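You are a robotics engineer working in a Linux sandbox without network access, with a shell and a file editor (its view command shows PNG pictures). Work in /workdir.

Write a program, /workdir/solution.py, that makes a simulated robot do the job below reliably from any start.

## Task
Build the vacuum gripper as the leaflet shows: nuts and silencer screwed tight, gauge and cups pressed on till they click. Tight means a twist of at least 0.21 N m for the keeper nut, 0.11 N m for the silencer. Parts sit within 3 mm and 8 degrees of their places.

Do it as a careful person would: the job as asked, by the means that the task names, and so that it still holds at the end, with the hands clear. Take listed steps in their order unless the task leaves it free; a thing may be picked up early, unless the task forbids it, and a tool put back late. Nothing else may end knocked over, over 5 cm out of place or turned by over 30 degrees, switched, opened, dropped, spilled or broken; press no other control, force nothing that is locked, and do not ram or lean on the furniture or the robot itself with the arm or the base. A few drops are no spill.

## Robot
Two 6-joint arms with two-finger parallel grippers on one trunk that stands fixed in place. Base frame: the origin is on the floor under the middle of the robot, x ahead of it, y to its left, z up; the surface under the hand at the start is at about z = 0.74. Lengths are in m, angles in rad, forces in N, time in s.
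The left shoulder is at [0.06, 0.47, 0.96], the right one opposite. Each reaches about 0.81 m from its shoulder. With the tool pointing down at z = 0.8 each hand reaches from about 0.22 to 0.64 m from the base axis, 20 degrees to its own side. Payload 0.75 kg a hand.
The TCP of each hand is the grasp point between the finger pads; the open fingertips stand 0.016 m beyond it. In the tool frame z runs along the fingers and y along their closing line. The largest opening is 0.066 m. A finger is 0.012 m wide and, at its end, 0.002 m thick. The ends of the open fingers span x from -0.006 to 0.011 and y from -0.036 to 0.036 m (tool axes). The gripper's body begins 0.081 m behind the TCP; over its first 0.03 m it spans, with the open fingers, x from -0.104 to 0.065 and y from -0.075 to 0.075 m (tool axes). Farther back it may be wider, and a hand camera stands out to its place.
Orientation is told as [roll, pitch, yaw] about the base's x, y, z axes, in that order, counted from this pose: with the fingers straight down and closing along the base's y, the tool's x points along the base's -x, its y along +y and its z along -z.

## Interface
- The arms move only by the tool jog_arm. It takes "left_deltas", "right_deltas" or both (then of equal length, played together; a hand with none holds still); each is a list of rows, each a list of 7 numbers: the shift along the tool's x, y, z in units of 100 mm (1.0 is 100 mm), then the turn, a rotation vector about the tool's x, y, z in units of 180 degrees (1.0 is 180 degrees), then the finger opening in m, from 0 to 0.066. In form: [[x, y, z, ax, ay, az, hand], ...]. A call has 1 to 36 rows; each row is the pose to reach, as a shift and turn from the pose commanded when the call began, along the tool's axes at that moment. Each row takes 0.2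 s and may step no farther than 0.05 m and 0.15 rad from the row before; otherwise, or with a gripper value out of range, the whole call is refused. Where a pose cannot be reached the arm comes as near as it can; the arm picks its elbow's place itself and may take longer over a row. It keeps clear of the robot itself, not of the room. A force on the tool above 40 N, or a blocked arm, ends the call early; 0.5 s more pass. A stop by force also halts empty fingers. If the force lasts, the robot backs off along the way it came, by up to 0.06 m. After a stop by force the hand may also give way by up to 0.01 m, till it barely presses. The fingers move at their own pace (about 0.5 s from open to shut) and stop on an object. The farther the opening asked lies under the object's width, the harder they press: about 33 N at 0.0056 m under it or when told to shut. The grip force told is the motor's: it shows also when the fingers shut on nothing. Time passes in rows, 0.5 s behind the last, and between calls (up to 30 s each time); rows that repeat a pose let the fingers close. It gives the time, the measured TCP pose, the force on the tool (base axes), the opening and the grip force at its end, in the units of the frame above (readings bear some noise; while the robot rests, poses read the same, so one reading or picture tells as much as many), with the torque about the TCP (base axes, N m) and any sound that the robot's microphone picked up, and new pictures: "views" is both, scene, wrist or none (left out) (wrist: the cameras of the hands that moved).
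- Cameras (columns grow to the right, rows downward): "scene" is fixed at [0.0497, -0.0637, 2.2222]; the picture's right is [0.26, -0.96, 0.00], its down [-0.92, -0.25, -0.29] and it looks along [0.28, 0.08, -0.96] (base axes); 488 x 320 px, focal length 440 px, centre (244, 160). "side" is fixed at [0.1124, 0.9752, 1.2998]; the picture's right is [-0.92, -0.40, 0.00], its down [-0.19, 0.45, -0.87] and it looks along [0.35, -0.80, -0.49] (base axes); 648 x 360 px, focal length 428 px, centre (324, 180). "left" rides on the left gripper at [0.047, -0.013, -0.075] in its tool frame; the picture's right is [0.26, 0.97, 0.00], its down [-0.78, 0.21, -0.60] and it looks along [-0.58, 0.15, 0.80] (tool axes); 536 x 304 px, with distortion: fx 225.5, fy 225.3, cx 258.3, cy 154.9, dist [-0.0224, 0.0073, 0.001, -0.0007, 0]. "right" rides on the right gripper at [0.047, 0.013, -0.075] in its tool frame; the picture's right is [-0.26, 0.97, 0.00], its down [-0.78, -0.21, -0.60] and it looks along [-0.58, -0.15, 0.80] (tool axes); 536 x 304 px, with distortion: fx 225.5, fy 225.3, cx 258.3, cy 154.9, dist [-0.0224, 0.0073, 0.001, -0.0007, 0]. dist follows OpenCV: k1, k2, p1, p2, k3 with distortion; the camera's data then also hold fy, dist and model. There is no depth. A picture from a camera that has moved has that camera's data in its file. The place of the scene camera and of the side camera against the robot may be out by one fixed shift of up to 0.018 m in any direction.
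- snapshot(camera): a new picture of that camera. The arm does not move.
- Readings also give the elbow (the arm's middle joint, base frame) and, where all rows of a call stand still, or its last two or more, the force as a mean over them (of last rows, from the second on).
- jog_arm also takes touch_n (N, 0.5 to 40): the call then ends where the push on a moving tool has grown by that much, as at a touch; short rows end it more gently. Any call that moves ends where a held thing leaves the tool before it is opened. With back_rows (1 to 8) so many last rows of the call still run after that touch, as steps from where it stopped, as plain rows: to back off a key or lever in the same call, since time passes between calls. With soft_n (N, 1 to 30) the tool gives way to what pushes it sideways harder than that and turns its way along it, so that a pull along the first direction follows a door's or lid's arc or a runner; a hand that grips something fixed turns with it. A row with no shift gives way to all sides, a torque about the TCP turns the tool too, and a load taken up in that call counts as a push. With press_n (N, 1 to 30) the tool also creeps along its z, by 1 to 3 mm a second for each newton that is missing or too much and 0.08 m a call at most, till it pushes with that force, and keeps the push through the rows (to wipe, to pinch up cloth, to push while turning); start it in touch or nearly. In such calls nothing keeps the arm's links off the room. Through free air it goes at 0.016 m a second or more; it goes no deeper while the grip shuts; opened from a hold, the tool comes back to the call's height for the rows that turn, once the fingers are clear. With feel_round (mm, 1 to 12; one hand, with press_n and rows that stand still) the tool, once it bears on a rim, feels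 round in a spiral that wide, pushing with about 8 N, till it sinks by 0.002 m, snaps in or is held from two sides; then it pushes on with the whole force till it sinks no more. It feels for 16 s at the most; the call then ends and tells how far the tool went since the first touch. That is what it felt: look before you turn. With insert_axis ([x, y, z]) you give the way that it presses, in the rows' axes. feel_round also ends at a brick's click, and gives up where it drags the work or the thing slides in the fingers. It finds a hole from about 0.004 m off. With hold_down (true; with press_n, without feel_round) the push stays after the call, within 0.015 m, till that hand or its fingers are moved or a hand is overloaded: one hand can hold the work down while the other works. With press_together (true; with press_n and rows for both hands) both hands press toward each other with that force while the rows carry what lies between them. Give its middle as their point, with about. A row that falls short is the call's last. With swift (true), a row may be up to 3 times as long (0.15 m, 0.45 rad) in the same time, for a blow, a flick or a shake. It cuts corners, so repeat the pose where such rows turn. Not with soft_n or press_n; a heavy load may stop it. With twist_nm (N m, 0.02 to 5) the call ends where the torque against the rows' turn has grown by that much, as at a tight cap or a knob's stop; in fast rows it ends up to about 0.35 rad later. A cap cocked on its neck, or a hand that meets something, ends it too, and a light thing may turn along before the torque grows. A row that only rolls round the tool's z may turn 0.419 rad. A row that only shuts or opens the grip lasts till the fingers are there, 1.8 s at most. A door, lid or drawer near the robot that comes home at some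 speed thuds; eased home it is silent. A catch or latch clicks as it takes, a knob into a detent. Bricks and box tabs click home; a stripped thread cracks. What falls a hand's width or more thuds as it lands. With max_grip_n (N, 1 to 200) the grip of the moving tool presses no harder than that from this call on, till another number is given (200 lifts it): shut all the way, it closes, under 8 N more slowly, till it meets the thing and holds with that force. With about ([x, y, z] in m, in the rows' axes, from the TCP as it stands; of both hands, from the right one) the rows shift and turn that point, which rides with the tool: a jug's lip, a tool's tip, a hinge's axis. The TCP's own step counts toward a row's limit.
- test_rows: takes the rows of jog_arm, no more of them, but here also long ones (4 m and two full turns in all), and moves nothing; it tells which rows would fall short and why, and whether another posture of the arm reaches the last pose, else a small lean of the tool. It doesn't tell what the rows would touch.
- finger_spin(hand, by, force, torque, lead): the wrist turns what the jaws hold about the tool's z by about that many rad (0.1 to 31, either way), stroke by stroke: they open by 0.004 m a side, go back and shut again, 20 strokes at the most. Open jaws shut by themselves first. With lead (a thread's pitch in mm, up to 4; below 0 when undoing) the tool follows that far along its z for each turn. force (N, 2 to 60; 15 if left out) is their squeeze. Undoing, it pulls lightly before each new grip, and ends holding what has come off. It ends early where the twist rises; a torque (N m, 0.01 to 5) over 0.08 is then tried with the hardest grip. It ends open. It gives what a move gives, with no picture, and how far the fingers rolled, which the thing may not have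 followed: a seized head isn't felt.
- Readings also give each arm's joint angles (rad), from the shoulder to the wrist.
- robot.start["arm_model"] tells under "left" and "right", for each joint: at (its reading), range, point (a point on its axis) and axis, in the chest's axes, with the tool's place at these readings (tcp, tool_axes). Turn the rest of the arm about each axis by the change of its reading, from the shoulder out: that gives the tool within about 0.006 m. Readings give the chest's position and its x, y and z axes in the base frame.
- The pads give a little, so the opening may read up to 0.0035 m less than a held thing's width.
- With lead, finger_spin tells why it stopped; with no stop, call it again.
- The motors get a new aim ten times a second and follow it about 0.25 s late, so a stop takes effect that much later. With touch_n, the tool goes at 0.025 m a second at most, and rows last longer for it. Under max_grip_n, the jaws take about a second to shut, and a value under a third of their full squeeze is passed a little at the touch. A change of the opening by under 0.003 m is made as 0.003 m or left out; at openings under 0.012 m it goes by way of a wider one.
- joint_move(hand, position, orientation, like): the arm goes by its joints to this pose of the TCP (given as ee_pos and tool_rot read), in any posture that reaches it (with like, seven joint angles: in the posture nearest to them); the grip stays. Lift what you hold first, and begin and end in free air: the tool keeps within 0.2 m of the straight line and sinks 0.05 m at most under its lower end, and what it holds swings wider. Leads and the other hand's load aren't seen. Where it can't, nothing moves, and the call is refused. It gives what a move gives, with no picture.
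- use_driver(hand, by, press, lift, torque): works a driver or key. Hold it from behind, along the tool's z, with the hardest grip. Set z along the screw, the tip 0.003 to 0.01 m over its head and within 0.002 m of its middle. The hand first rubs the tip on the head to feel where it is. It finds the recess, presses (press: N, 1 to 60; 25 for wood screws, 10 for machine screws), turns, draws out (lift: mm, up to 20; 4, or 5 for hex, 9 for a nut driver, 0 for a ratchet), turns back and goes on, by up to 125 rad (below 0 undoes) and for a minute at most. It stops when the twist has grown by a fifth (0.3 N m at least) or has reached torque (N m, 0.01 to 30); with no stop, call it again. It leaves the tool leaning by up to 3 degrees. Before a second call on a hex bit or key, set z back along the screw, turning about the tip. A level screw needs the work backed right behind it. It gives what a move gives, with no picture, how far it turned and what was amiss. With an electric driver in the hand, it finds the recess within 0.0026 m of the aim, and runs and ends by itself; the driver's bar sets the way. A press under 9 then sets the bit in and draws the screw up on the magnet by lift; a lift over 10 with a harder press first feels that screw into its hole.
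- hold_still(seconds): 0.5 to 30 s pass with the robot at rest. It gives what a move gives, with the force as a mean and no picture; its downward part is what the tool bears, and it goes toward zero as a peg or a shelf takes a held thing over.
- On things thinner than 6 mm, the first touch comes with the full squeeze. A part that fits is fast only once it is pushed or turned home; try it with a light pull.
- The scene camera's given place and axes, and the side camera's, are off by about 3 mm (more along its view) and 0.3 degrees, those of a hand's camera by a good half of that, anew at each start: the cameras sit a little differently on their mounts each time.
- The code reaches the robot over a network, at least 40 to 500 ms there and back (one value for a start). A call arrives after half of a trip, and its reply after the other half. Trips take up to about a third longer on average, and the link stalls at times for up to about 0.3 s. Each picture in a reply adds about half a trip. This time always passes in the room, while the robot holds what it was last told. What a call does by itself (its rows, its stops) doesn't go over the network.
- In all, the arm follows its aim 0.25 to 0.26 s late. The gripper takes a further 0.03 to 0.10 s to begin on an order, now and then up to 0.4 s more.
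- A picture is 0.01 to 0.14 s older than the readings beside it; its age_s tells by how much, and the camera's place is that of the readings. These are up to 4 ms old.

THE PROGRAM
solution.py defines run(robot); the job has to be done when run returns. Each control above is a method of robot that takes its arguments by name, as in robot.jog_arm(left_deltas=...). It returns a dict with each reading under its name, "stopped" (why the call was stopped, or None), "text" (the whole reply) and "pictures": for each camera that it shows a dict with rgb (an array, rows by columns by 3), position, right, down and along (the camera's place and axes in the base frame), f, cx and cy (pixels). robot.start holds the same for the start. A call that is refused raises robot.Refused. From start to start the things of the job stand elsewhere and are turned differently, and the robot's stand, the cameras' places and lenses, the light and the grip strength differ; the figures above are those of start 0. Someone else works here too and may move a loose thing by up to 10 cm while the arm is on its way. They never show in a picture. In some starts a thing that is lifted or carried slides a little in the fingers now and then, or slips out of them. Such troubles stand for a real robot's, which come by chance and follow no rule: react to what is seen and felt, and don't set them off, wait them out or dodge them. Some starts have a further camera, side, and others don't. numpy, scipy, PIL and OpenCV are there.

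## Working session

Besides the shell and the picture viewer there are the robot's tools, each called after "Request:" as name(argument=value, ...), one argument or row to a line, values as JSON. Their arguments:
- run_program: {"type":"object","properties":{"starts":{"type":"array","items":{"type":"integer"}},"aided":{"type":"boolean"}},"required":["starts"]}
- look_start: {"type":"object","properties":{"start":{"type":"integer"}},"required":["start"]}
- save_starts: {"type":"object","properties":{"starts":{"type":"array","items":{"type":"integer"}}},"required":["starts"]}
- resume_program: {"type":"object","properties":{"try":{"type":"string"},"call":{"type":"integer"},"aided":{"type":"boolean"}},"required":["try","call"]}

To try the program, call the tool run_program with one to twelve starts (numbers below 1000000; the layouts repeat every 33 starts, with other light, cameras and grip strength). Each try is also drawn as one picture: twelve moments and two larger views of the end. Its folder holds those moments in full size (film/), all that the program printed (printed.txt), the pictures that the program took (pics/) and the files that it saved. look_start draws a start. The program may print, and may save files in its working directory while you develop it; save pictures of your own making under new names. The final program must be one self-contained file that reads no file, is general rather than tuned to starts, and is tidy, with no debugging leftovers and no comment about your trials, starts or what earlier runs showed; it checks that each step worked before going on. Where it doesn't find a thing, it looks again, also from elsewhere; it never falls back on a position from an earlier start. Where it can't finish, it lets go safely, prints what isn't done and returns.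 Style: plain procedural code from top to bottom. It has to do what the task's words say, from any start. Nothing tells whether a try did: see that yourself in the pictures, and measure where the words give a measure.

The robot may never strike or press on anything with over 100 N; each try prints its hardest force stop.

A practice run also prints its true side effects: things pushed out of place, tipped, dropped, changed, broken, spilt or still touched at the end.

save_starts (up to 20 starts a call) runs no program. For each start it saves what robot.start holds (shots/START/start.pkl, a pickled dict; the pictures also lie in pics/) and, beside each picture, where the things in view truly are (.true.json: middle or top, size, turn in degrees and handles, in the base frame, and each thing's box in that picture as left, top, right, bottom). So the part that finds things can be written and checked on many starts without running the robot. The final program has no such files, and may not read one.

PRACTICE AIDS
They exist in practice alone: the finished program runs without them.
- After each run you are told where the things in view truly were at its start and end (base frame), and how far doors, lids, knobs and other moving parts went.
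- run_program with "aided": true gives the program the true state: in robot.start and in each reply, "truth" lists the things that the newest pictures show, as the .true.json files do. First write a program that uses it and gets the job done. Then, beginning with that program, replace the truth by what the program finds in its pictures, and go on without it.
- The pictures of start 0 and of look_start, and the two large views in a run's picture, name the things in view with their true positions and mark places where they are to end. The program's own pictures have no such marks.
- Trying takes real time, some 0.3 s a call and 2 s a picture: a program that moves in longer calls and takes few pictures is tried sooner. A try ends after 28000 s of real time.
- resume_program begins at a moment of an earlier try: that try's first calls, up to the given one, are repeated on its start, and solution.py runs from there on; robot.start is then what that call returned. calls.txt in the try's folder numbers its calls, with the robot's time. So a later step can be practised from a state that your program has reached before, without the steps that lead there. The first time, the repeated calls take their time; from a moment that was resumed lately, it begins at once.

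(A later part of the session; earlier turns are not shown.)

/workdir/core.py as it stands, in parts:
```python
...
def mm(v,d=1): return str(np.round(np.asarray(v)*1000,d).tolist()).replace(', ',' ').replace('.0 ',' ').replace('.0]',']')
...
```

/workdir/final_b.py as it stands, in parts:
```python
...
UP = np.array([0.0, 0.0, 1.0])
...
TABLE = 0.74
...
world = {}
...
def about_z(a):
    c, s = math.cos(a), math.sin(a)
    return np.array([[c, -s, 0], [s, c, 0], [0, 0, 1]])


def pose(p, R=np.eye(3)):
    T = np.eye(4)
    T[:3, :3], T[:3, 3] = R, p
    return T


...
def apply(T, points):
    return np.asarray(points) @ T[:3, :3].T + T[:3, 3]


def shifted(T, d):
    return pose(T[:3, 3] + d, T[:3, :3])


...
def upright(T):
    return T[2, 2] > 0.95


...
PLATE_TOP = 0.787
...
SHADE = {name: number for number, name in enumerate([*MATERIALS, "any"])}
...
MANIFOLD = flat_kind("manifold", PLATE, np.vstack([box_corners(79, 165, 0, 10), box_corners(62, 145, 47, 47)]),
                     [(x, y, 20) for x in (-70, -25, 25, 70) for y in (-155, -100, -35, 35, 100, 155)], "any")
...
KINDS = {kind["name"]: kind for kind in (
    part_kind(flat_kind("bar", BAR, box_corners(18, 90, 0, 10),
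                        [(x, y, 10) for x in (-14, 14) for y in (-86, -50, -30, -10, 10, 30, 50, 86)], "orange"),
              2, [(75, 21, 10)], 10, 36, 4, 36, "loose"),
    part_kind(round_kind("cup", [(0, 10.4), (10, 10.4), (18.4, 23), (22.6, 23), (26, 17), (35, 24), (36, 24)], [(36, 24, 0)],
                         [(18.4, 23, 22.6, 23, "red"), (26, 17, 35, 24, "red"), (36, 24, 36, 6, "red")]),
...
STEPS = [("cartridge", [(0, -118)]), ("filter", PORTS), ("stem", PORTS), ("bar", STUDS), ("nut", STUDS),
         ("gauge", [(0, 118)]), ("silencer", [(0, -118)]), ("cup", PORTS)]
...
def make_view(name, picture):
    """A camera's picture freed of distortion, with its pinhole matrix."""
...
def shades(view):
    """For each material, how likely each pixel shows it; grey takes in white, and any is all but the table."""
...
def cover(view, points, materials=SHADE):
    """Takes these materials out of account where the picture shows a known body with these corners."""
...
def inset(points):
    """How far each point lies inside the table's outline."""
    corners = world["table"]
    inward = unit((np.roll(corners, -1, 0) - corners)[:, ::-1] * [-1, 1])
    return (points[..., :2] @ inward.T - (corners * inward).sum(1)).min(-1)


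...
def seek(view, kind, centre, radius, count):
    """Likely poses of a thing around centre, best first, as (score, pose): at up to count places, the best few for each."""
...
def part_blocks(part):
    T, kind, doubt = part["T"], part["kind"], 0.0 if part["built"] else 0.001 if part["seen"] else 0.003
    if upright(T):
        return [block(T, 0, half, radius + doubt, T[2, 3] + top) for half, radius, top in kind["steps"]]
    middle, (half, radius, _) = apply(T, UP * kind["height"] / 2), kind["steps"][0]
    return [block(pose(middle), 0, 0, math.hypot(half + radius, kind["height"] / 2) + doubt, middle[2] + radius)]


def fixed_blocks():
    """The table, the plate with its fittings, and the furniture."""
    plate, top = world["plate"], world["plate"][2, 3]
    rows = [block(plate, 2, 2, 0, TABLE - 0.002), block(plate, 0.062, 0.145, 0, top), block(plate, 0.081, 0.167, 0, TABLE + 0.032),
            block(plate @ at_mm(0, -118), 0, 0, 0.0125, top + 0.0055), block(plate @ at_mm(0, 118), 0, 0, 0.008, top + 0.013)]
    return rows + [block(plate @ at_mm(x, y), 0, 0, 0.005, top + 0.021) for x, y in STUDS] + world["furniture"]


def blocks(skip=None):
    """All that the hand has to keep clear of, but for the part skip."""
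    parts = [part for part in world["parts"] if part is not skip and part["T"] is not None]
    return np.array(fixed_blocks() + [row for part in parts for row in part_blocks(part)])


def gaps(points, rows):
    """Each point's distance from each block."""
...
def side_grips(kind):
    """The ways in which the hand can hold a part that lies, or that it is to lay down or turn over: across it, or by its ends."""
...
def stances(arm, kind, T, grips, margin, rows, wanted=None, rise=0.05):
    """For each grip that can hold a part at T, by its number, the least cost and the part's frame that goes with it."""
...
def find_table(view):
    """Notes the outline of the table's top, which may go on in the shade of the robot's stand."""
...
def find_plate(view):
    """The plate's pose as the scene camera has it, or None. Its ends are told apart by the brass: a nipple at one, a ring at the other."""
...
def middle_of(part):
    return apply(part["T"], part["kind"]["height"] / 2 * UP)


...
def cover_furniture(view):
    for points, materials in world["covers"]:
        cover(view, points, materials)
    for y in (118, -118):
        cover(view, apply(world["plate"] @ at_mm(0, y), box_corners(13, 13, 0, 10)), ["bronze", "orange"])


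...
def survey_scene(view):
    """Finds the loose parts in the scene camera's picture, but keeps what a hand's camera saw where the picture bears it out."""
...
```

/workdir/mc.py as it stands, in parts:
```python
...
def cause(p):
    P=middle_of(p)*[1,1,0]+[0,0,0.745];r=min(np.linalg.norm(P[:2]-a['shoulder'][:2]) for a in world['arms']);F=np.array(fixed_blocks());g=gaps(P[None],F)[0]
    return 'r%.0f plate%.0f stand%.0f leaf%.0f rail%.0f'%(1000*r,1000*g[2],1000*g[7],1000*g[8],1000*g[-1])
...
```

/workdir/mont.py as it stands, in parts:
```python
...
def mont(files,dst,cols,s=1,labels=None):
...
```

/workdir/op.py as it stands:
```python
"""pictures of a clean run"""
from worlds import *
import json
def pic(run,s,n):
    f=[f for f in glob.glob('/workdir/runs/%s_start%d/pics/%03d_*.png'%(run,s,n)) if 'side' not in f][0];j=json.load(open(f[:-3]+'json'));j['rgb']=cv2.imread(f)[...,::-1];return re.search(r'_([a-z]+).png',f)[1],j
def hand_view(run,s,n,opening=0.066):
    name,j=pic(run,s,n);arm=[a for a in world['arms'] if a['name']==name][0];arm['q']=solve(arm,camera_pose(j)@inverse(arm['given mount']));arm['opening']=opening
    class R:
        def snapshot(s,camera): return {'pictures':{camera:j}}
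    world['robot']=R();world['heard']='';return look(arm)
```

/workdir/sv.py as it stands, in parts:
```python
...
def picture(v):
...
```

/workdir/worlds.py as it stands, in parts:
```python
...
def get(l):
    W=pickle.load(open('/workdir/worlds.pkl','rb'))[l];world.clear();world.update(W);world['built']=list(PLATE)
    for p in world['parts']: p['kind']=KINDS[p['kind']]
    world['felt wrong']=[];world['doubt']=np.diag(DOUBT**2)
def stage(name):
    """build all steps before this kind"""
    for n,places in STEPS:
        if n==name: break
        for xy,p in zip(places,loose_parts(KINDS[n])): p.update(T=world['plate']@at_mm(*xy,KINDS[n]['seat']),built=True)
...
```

View /workdir/v/a.jpg

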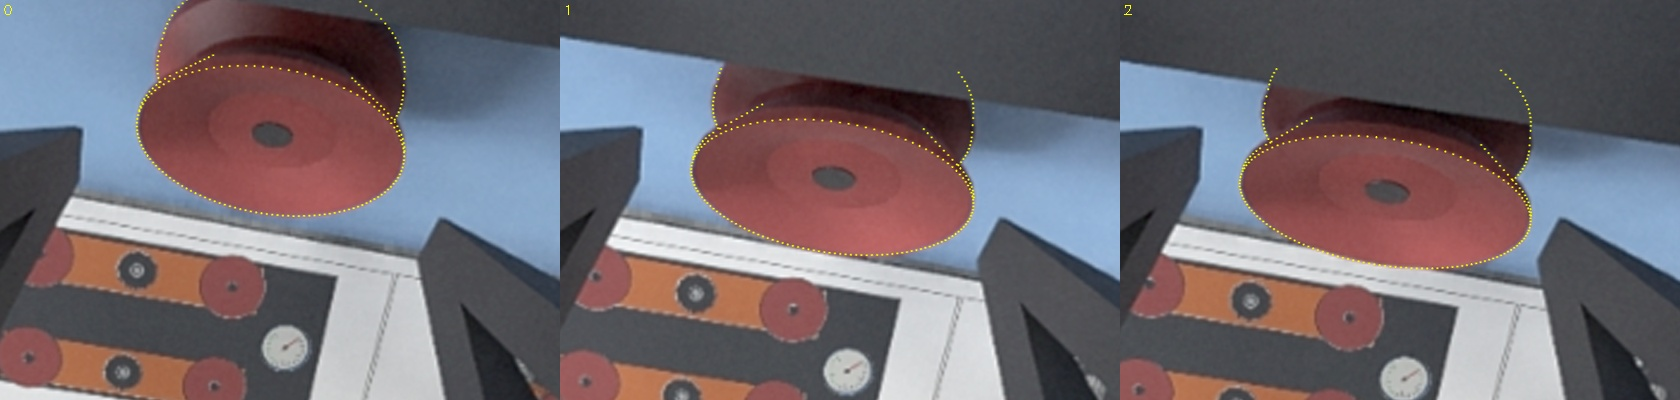

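```bash
cd /workdir && cat > mc2.py <<'E'
"""fallen parts: share with no grip. python mc2.py first step"""
from mc import *
def fallen(l,n=2):
    get(l);rng=np.random.default_rng(l+100);out=[]
    for k in range(len(world['parts'])):
        get(l);p=world['parts'][k];kind=p['kind']
        if not kind['round']: continue
        stage(kind['name']);rows=blocks(p)[1:];places=dict(STEPS)[kind['name']]
        for mode in('home','way','plate')[:3]:
          for _ in range(60):
            seat=apply(world['plate'],[*np.array(places[rng.integers(len(places))])/1000,0]);f={'home':0,'way':rng.uniform(),'plate':1}[mode]
            c=p['T'][:3,3]*(1-f)+seat*f+rng.normal(size=3)*{'home':0.025,'way':0.06,'plate':0.08}[mode];c[2]=TABLE
            T=shifted(pose(np.zeros(3),about_z(rng.uniform(0,6.28)))@kind['rests'][rng.integers(1,len(kind['rests']))],c);C=apply(T,kind['corners'])
            if inset(C).min()>0.0 and gaps(C+0.002*UP,rows).min()>0.0: out.append((k,mode,T));break
    return out
if __name__=='__main__':
  tot=collections.Counter();bad=collections.Counter()
  for l in range(int(sys.argv[1]),33,int(sys.argv[2])):
    for k,mode,T in fallen(l):
        get(l);p=world['parts'][k];kind=p['kind'];stage(kind['name']);p.update(T=T,seen=True);tot[mode]+=1;world['leeway']=0.004
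        rows=np.array(fixed_blocks()+[r for q in world['parts'] if q['built'] for r in part_blocks(q)])
        G=side_grips(kind)+(core.last_grips(kind) if hasattr(core,'last_grips') else [])
        if any(stances(a,kind,T,G[i::4],0.016,rows) for i in range(4) for a in world['arms']): continue
        bad[mode]+=1;print(l,k,kind['name'],mode,mm(middle_of(p)[:2],0),cause(p),flush=True)
  print('total',tot,'bad',bad)
E
export OMP_NUM_THREADS=1 OPENBLAS_NUM_THREADS=1; (timeout 560 python mc2.py 0 4 > /tmp/mc0.txt 2>&1 &) ; time timeout 560 python mc2.py 1 4 > /tmp/mc1.txt 2>&1; sleep 15; cat /tmp/mc0.txt /tmp/mc1.txt
```

```text
0 3 cup home [612 103] r663 plate41 stand439 leaf81 rail202
0 3 cup way [623 56] r698 plate52 stand450 leaf72 rail250
0 4 cup plate [616 -11] r721 plate46 stand443 leaf82 rail316
0 5 cup plate [628 50] r707 plate57 stand455 leaf67 rail257
0 7 nut way [646 -54] r718 plate76 stand473 leaf54 rail362
0 8 nut plate [671 170] r680 plate99 stand498 leaf20 rail153
0 13 filter plate [579 145] r613 plate8 stand406 leaf112 rail160
0 17 stem plate [626 -27] r719 plate56 stand453 leaf72 rail333
4 4 cup way [608 -9] r717 plate38 stand435 leaf66 rail246
4 4 cup plate [635 -45] r715 plate64 stand462 leaf42 rail284
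4 5 cup way [601 63] r677 plate31 stand428 leaf69 rail174
4 7 nut home [654 -19] r746 plate84 stand481 leaf20 rail261
4 7 nut way [623 0] r733 plate53 stand450 leaf51 rail238
4 8 nut plate [582 6] r699 plate12 stand409 leaf91 rail231
4 9 gauge home [694 382] r641 plate239 stand521 leaf203 rail97
4 15 stem plate [639 56] r712 plate69 stand466 leaf31 rail186
4 17 stem home [606 48] r690 plate36 stand433 leaf64 rail189
4 17 stem way [608 41] r696 plate38 stand435 leaf63 rail196
4 18 stem plate [571 222] r568 plate44 stand398 leaf103 rail15
8 2 cup way [643 4] r746 plate73 stand470 leaf24 rail308
8 3 cup plate [590 71] r663 plate20 stand417 leaf85 rail238
8 5 cup plate [605 56] r684 plate34 stand432 leaf68 rail253
8 6 cartridge home [622 110] r667 plate52 stand449 leaf59 rail200
8 6 cartridge plate [636 -46] r715 plate65 stand463 leaf24 rail356
8 10 silencer home [781 395] r725 plate243 stand608 leaf82 rail185
8 11 filter plate [587 132] r626 plate17 stand414 leaf95 rail177
8 16 stem way [612 355] r563 plate90 stand439 leaf102 rail16
8 18 stem plate [648 185] r653 plate78 stand475 leaf43 rail134
12 6 cartridge home [203 166] r336 plate102 stand30 leaf378 rail220
12 14 filter home [479 424] r422 plate258 stand306 leaf216 rail13
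16 3 cup plate [630 74] r694 plate64 stand457 leaf54 rail236
16 4 cup plate [609 24] r708 plate44 stand436 leaf80 rail284
16 8 nut way [598 51] r682 plate32 stand425 leaf89 rail257
16 10 silencer way [793 414] r735 plate267 stand620 leaf123 rail200
16 11 filter plate [613 -35] r703 plate47 stand440 leaf83 rail343
20 4 cup way [641 12] r740 plate73 stand468 leaf54 rail187
20 4 cup plate [622 55] r699 plate54 stand449 leaf73 rail141
20 6 cartridge way [589 111] r639 plate21 stand416 leaf106 rail82
20 7 nut plate [617 33] r708 plate49 stand444 leaf78 rail162
20 8 nut plate [601 -33] r696 plate33 stand428 leaf94 rail226
20 9 gauge home [668 106] r709 plate100 stand495 leaf27 rail115
20 9 gauge way [648 28] r735 plate80 stand475 leaf47 rail174
20 11 filter plate [666 -68] r727 plate98 stand493 leaf29 rail271
20 13 filter home [614 14] r717 plate46 stand441 leaf81 rail180
20 15 stem home [631 121] r669 plate63 stand458 leaf64 rail81
20 15 stem plate [613 33] r705 plate45 stand440 leaf82 rail162
20 16 stem plate [622 -15] r723 plate54 stand449 leaf73 rail209
20 17 stem plate [590 36] r685 plate22 stand417 leaf105 rail157
20 18 stem plate [433 -190] r467 plate18 stand260 leaf262 rail399
24 3 cup plate [584 72] r658 plate27 stand411 leaf93 rail178
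24 4 cup home [594 -6] r707 plate38 stand421 leaf78 rail256
24 5 cup home [598 -145] r628 plate49 stand425 leaf71 rail395
24 8 nut plate [626 47] r707 plate69 stand453 leaf49 rail208
24 11 filter plate [659 74] r718 plate102 stand486 leaf17 rail192
24 12 filter plate [582 111] r634 plate25 stand409 leaf97 rail139
24 15 stem plate [583 -6] r699 plate26 stand410 leaf90 rail255
28 2 cup home [582 -65] r660 plate26 stand409 leaf89 rail310
28 2 cup way [599 44] r687 plate42 stand426 leaf69 rail201
28 9 gauge home [772 358] r721 plate260 stand599 leaf59 rail186
28 17 stem way [587 135] r624 plate30 stand414 leaf80 rail110
32 2 cup plate [631 -58] r704 plate57 stand458 leaf58 rail255
32 3 cup home [637 3] r743 plate64 stand464 leaf47 rail195
32 3 cup way [628 1] r736 plate54 stand455 leaf56 rail195
32 4 cup plate [620 -80] r682 plate46 stand447 leaf70 rail275
32 5 cup plate [384 33] r544 plate28 stand211 leaf297 rail233
32 11 filter home [398 71] r523 plate14 stand225 leaf281 rail198
32 11 filter way [399 86] r512 plate13 stand226 leaf278 rail188
32 12 filter plate [607 -79] r672 plate33 stand434 leaf83 rail273
32 14 filter plate [597 94] r655 plate23 stand424 leaf81 rail100
32 16 stem home [645 72] r708 plate71 stand472 leaf34 rail131
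32 16 stem way [608 -83] r671 plate34 stand435 leaf82 rail278
32 17 stem plate [595 158] r619 plate21 stand422 leaf78 rail36
total Counter({'home': 153, 'way': 153, 'plate': 153}) bad Counter({'plate': 36, 'home': 18, 'way': 18})
1 7 nut home [601 -5] r713 plate27 stand428 leaf60 rail355
1 8 nut plate [394 197] r431 plate17 stand221 leaf283 rail218
1 14 filter way [587 238] r576 plate15 stand414 leaf94 rail112
1 15 stem home [767 442] r707 plate233 stand594 leaf63 rail171
1 15 stem way [807 467] r747 plate281 stand634 leaf91 rail211
1 16 stem plate [623 137] r654 plate50 stand450 leaf50 rail215
1 17 stem plate [601 94] r659 plate27 stand428 leaf69 rail256
1 18 stem way [625 64] r696 plate52 stand452 leaf42 rail287
5 2 cup plate [594 -71] r667 plate39 stand421 leaf74 rail268
5 3 cup plate [586 -16] r695 plate31 stand413 leaf81 rail213
5 12 filter plate [381 21] r552 plate12 stand208 leaf286 rail235
5 14 filter plate [584 76] r656 plate28 stand411 leaf83 rail121
5 15 stem home [643 -6] r745 plate88 stand470 leaf24 rail211
5 15 stem way [599 50] r683 plate44 stand426 leaf67 rail147
5 17 stem plate [596 80] r663 plate41 stand423 leaf70 rail118
5 18 stem way [630 72] r695 plate75 stand457 leaf36 rail134
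13 4 cup plate [586 4] r703 plate58 stand413 leaf59 rail252
13 5 cup plate [619 27] r713 plate91 stand446 leaf28 rail236
13 8 nut plate [549 17] r667 plate21 stand376 leaf97 rail237
13 17 stem home [616 11] r721 plate88 stand443 leaf30 rail251
13 17 stem way [575 48] r666 plate48 stand402 leaf74 rail207
17 3 cup way [734 -115] r762 plate177 stand561 leaf46 rail450
17 3 cup plate [602 17] r706 plate34 stand429 leaf24 rail297
17 5 cup way [599 -78] r667 plate40 stand426 leaf27 rail391
17 11 filter plate [754 -101] r786 plate193 stand581 leaf30 rail444
17 18 stem way [601 54] r682 plate33 stand428 leaf27 rail259
21 2 cup plate [566 70] r645 plate43 stand393 leaf68 rail176
21 3 cup home [554 -46] r651 plate30 stand381 leaf89 rail291
21 3 cup way [570 -27] r676 plate47 stand397 leaf71 rail273
21 13 filter way [538 111] r597 plate15 stand365 leaf93 rail134
25 2 cup way [774 -403] r717 plate318 stand601 leaf220 rail631
25 11 filter home [654 123] r688 plate95 stand481 leaf21 rail102
25 11 filter plate [575 -85] r643 plate17 stand402 leaf85 rail284
25 12 filter home [647 -105] r691 plate89 stand474 leaf12 rail311
25 12 filter way [580 -80] r650 plate22 stand407 leaf81 rail279
25 12 filter plate [584 -89] r648 plate25 stand411 leaf77 rail288
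25 14 filter plate [601 22] r702 plate42 stand428 leaf68 rail178
25 17 stem plate [595 -154] r621 plate37 stand422 leaf61 rail354
29 6 cartridge way [638 -30] r726 plate67 stand465 leaf42 rail326
29 7 nut plate [613 79] r677 plate43 stand440 leaf78 rail215
29 8 nut way [602 67] r675 plate32 stand429 leaf88 rail226
29 8 nut plate [604 111] r652 plate34 stand431 leaf90 rail183
total Counter({'home': 136, 'way': 136, 'plate': 136}) bad Counter({'plate': 20, 'way': 15, 'home': 7})
real	0m9.938s
user	0m8.677s
sys	0m1.088s
```

```bash
cd /workdir && cat >> op.py <<'E'
def scene_world(run,s):
    """the world as after the first survey of a clean run"""
    get(s%33);N=sorted(int(re.search(r'/(\d+)_scene',f)[1]) for f in glob.glob('/workdir/runs/%s_start%d/pics/*_scene.png'%(run,s)))
    world.pop('plate');world.pop('table colours',None);v=make_view('scene',pic(run,s,N[1])[1]);find_table(v);P=find_plate(v)
    world['shift']=UP*(PLATE_TOP-P[2,3]);v['T']=shifted(v['T'],world['shift']);P[2,3]=PLATE_TOP;world['plate']=P
    for p in world['parts']: p.update(T=None,seen=False)
    survey_scene(v);return v,N
def scene_view(run,s,n):
    v=make_view('scene',pic(run,s,n)[1]);v['T']=shifted(v['T'],world['shift']);return v
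E
python - <<'E'
from op import *
ims=[]
for s,n in((408,452),(423,437)):
    v,N=scene_world('030',s);ims.append(picture(v));print(s,[(p['kind']['name'],mm(p['T'][:2,3],0),round(p['score'],2)) for p in world['parts'] if p['T'] is not None and p['kind']['name'] in('stem','gauge','silencer')])
    v=scene_view('030',s,n);cover(v,apply(shifted(world["plate"],(TABLE-PLATE_TOP)*UP),MANIFOLD["corners"]),["grey","white","black","any"]);cover_furniture(v)
    print([(round(sc,2),mm(T[:2,3],0),upright(T),round(1000*inset(T[:3,3]))) for sc,T in seek(v,KINDS['stem'],[0.45,0],0.75,8)][:30])
    ims.append(cv2.resize(np.uint8(255*shades(v)[SHADE['grey']])[...,None].repeat(3,2),None,fx=2,fy=2))
mont.mont(ims,'v/a.jpg',2,1)
E
```

```text
408 [('gauge', '[344 295]', np.float64(0.91)), ('silencer', '[341 208]', np.float64(0.97)), ('stem', '[198 -656]', np.float64(0.52)), ('stem', '[281 230]', np.float64(0.91)), ('stem', '[490 7]', np.float64(0.91)), ('stem', '[594 252]', np.float64(0.99))]
[(np.float64(0.99), '[339 292]', np.True_, 193), (np.float64(0.9), '[344 208]', np.True_, 197), (np.float64(0.84), '[257 320]', np.True_, 112), (np.float64(0.99), '[329 275]', np.False_, 183), (np.float64(0.96), '[329 226]', np.False_, 182), (np.float64(0.96), '[336 313]', np.False_, 190), (np.float64(0.93), '[329 220]', np.False_, 182), (np.float64(0.93), '[326 215]', np.False_, 180), (np.float64(0.72), '[269 318]', np.False_, 124), (np.float64(0.5), '[197 -656]', np.True_, 4), (np.float64(0.69), '[189 -675]', np.False_, -15), (np.float64(0.68), '[247 305]', np.False_, 101), (np.float64(0.66), '[184 -670]', np.False_, -10), (np.float64(0.66), '[188 -678]', np.False_, -18), (np.float64(0.45), '[490 -656]', np.True_, 4), (np.float64(0.44), '[403 -656]', np.True_, 4), (np.float64(0.42), '[516 -656]', np.True_,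 4), (np.float64(0.42), '[458 -656]', np.True_, 4), (np.float64(0.61), '[386 -669]', np.False_, -9), (np.float64(0.61), '[480 -663]', np.False_, -3), (np.float64(0.61), '[470 -670]', np.False_, -10), (np.float64(0.6), '[503 -664]', np.False_, -4), (np.float64(0.6), '[434 -670]', np.False_, -10), (np.float64(0.59), '[423 -664]', np.False_, -4), (np.float64(0.59), '[451 -675]', np.False_, -15), (np.float64(0.59), '[508 -670]', np.False_, -10), (np.float64(0.58), '[483 -677]', np.False_, -17), (np.float64(0.58), '[450 -677]', np.False_, -17), (np.float64(0.58), '[524 -678]', np.False_, -18), (np.float64(0.58), '[403 -677]', np.False_, -17)]
423 [('gauge', '[306 308]', np.float64(0.82)), ('silencer', '[286 434]', np.float64(0.98)), ('stem', '[377 482]', np.float64(0.89)), ('stem', '[441 410]', np.float64(0.9)), ('stem', '[352 232]', np.float64(0.95)), ('stem', '[680 346]', np.float64(0.97))]
[(np.float64(0.9), '[305 315]', np.True_, 76), (np.float64(0.86), '[287 437]', np.True_, 58), (np.float64(0.98), '[290 329]', np.False_, 61), (np.float64(0.97), '[326 314]', np.False_, 97), (np.float64(0.96), '[290 452]', np.False_, 61), (np.float64(0.94), '[290 456]', np.False_, 61), (np.float64(0.94), '[299 457]', np.False_, 69), (np.float64(0.94), '[282 323]', np.False_, 53), (np.float64(0.63), '[310 735]', np.False_, -5), (np.float64(0.62), '[303 740]', np.False_, -10), (np.float64(0.39), '[290 728]', np.True_, 2), (np.float64(0.58), '[307 728]', np.False_, 2), (np.float64(0.38), '[738 331]', np.True_, 172), (np.float64(0.55), '[375 736]', np.False_, -4), (np.float64(0.52), '[343 736]', np.False_, -5), (np.float64(0.32), '[354 728]', np.True_, 3), (np.float64(0.5), '[368 740]', np.False_, -8), (np.float64(0.49), '[363 736]', np.False_, -4), (np.float64(0.29), '[384 728]', np.True_, 4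), (np.float64(0.48), '[363 744]', np.False_, -13), (np.float64(0.47), '[751 348]', np.False_, 159), (np.float64(0.47), '[406 735]', np.False_, -3), (np.float64(0.44), '[728 319]', np.False_, 182), (np.float64(0.43), '[759 338]', np.False_, 151), (np.float64(0.23), '[692 725]', np.True_, 9), (np.float64(0.36), '[725 730]', np.False_, 3), (np.float64(0.16), '[721 719]', np.True_, 14), (np.float64(0.35), '[725 713]', np.False_, 20), (np.float64(0.33), '[711 705]', np.False_, 28), (np.float64(0.33), '[730 723]', np.False_, 10)]
```

View /workdir/v/a.jpg

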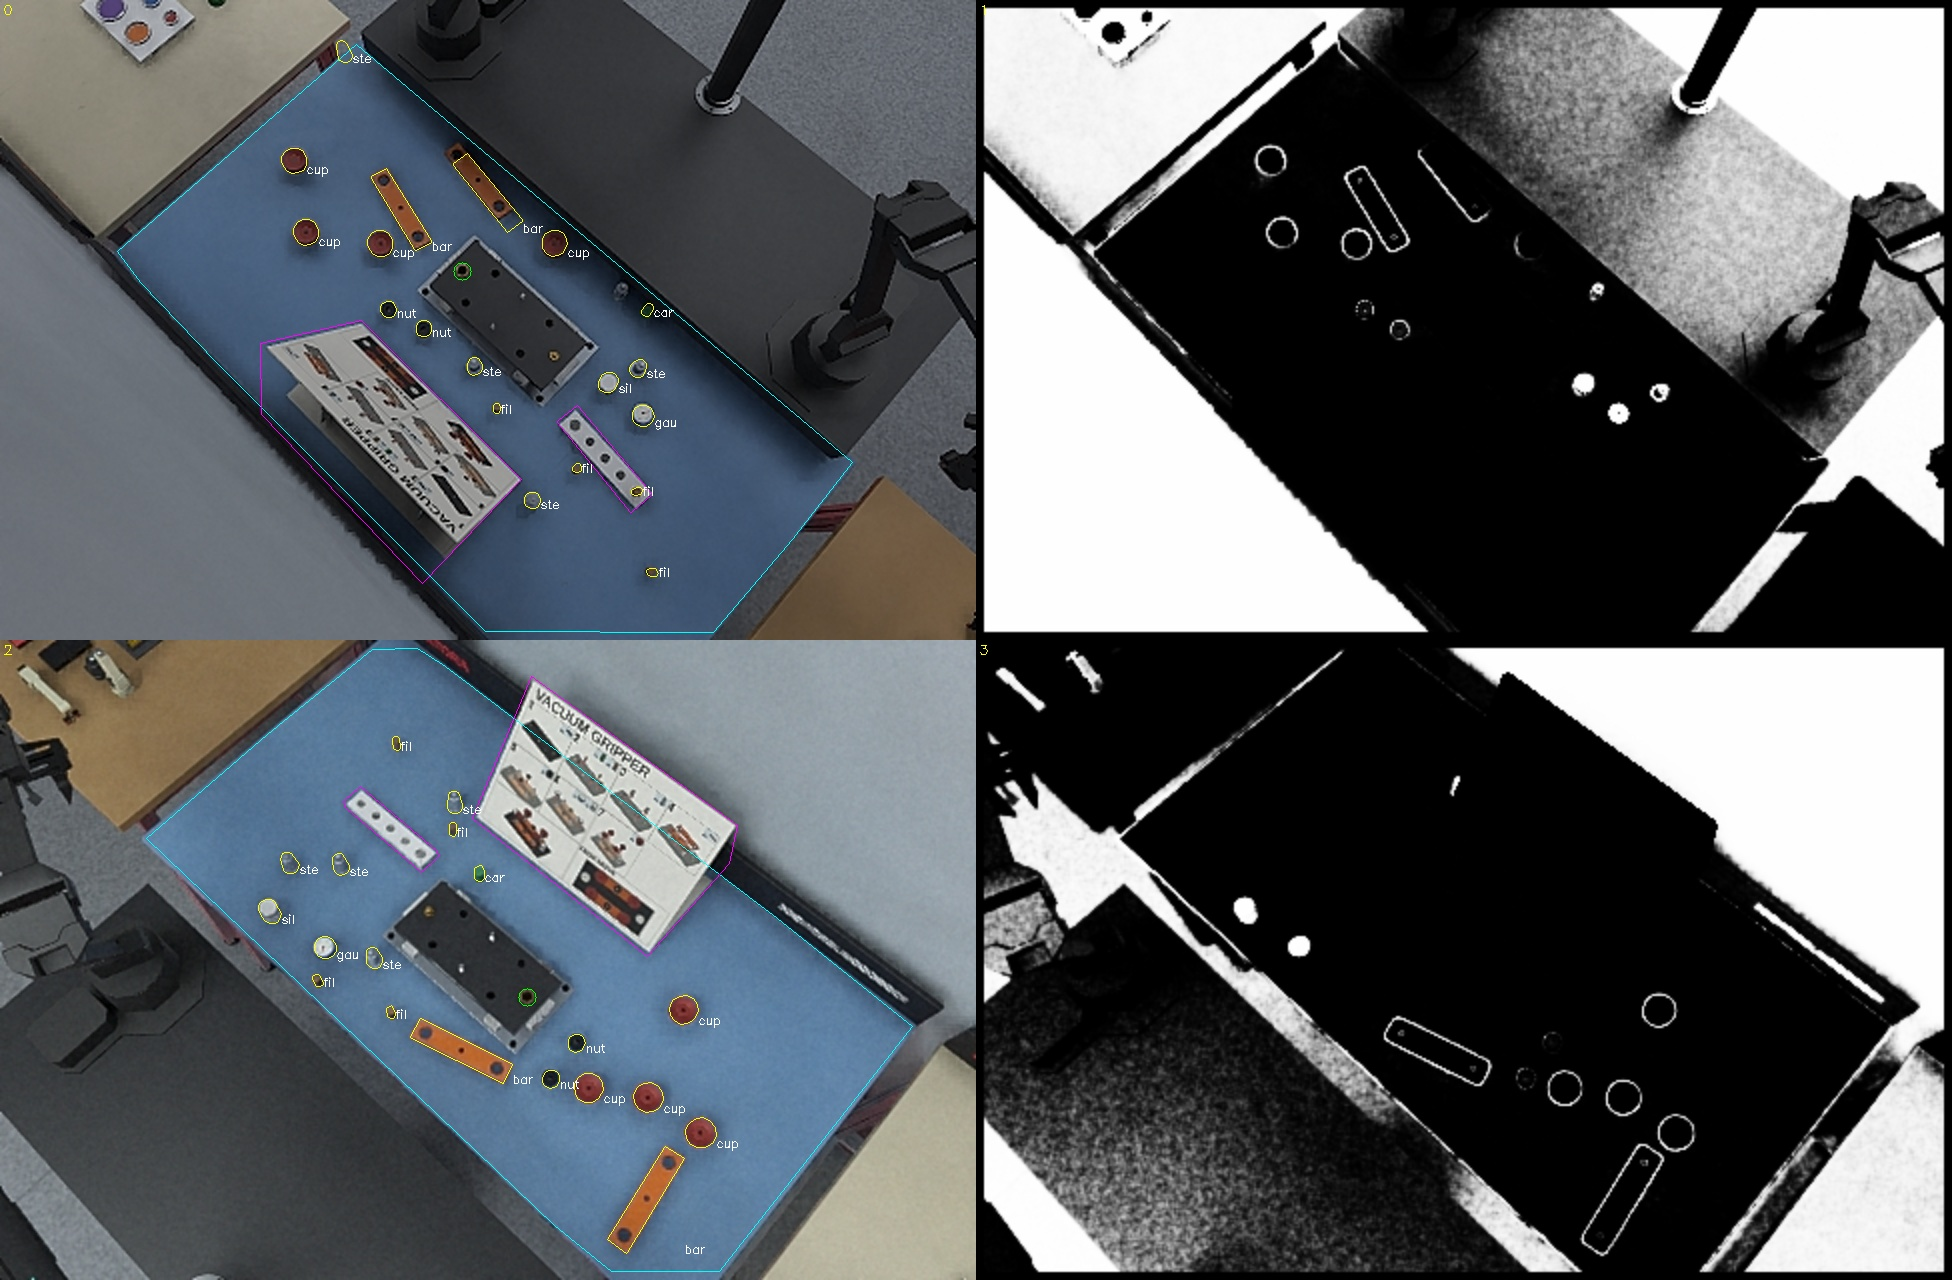

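```bash
cd /workdir && grep -n "hint\|# dev" src/*.py
```

```text
src/d_motion.py:7:    world["reply"] = reply  # dev
src/d_motion.py:33:            say("STOP", reply["stopped"])  # dev
src/e_calibrate.py:81:        say("  plate", fs(found))  # dev
src/g_survey.py:69:    say("GONE", part["kind"]["name"], mm(middle_of(part), 0))  # dev
src/g_survey.py:71:    part.update(hint=middle_of(part), T=None, seen=False)
src/g_survey.py:98:            part.update(hint=middle_of(part), T=None, seen=False)
src/g_survey.py:117:            say("scene", kind["name"], "%.2f" % score, mm(T[:3, 3], 0), "%.1f" % T[2, 2])  # dev
src/g_survey.py:118:            lost.sort(key=lambda part: -np.linalg.norm(part.get("hint", UP)[:2] - T[:2, 3]))
src/g_survey.py:119:            lost[-1]["score"] = score  # dev
src/g_survey.py:144:    say("  part", kind["name"], fs(found), found and "c%.2f" % found["colour"], found and "up%.2f" % found["place"][2, 2])  # dev
src/g_survey.py:145:    show(view, [(kind["model"], found["T"])] if found else [], "part")  # dev
src/g_survey.py:213:    hints = [part["hint"] for part in lost if "hint" in part]
src/g_survey.py:214:    stops = [(np.array([*hint[:2], floor_under(hint)]), twist) for hint in hints for twist in (0.0, 1.0, -1.0)]
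src/h_handle.py:14:    say("  held", *["%s |" % fs(f) for f in fits], "SLID" * (found is not fits[0]), found and change(arm["in hand"], arm["mount"] @ found["T"]))  # dev
src/h_handle.py:53:        say("approach", kind["name"], "miss", mm(miss), "turn", mm(askew, 0), "off", mm((part["T"] - frame)[:3, 3]))  # dev
src/h_handle.py:67:    say("closed", mm(arm["opening"]))  # dev
src/h_handle.py:98:    say("TOWED", mm(hand_pose(arm)[:3, 3]), *forces(arm))  # dev
src/h_handle.py:125:    say("set down", mm(held_pose(arm)[:3, 3]), mm(held_pose(arm)[:3, 2], 0), *forces(arm))  # dev
src/h_handle.py:159:            part.update(T=None, seen=False, hint=held_pose(arm)[:3, 3])
src/h_handle.py:160:            say("DROPPED", mm(part["hint"]))  # dev
src/h_handle.py:166:        if part and part["T"] is None and floor_under(part["hint"]) > TABLE:
src/h_handle.py:167:            part["T"] = pose([*part["hint"][:2], floor_under(part["hint"])])
src/i_fit.py:15:    show(view, [(kind["model"], T)] + ([(world["built"], found["T"])] if found else []), "offer")  # dev
src/i_fit.py:19:    say("offer", fs(found), "miss", mm(goal[:3, 3] - T[:3, 3]), "turn", mm(turn_vector(goal[:3, :3] @ T[:3, :3].T), 0), truth_of(kind["name"], T[:3, 3]))  # dev
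src/i_fit.py:59:            say("sway")  # dev
src/i_fit.py:64:        say("press %.1f h" % force, mm(height), "d", change(shifted(home, height * UP), hand_pose(arm)), *forces(arm))  # dev
src/i_fit.py:85:            say("entered", mm(height), mm(height_over(arm, home)), *forces(arm))  # dev
src/i_fit.py:104:    say("TOP", mm(height_over(arm, home)), clicked())  # dev
src/i_fit.py:135:    say("PULL", mm(height_over(arm, T)), "seen %.1f" % (1000 * before), "to %.1f" % (1000 * seen_height(arm)), "from", mm(height_over(arm, home) - height_over(arm, T)), "arc %.1f" % arc, *forces(arm))  # dev
src/i_fit.py:161:        say("NOT IN")  # dev
src/i_fit.py:180:    say("SEATED", part["kind"]["name"], part["T"] is not None and mm((inverse(world["plate"]) @ part["T"] - local)[:3, 3]), truth_of(part["kind"]["name"], (world["plate"] @ local)[:3, 3]))  # dev
src/i_fit.py:217:    say("SCREW", arm["name"], "arc %.2f" % arc, "lean %.0f" % math.degrees(math.acos(min(1, -grip[2, 2]))))  # dev
src/i_fit.py:228:        say("turned %.2f of %.2f total %.1f" % (turned, stroke, total + turned), *forces(arm))  # dev
src/i_fit.py:248:            say("  at", mm((part["T"] - seat)[:3, 3]), "seated %.1f" % seated, truth_of(kind["name"], seat[:3, 3]))  # dev
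src/j_job.py:21:                say("learn", arm["name"], fs(found), mm(arm["offsets"], 0), mm(world["plate"][:3, 3]))  # dev
src/j_job.py:52:    say("shift", mm(world["shift"]))  # dev
src/j_job.py:96:        say("PLAN", kind["name"], mm(local[:2, 3], 0), carry["arm"]["name"], carry.get("final", "tow"), round(carry["cost"], 2), "lean", round(math.degrees(math.acos(min(1, -carry["grip"][2, 2])))), "from", mm(carry["from"][:3, 3], 0), "to", mm(carry["to"][:3, 3], 0))  # dev
src/j_job.py:121:                say("BUILT", kind["name"], mm(local[:2, 3], 0))  # dev
src/j_job.py:125:            say("TROUBLE", trouble)  # dev
```

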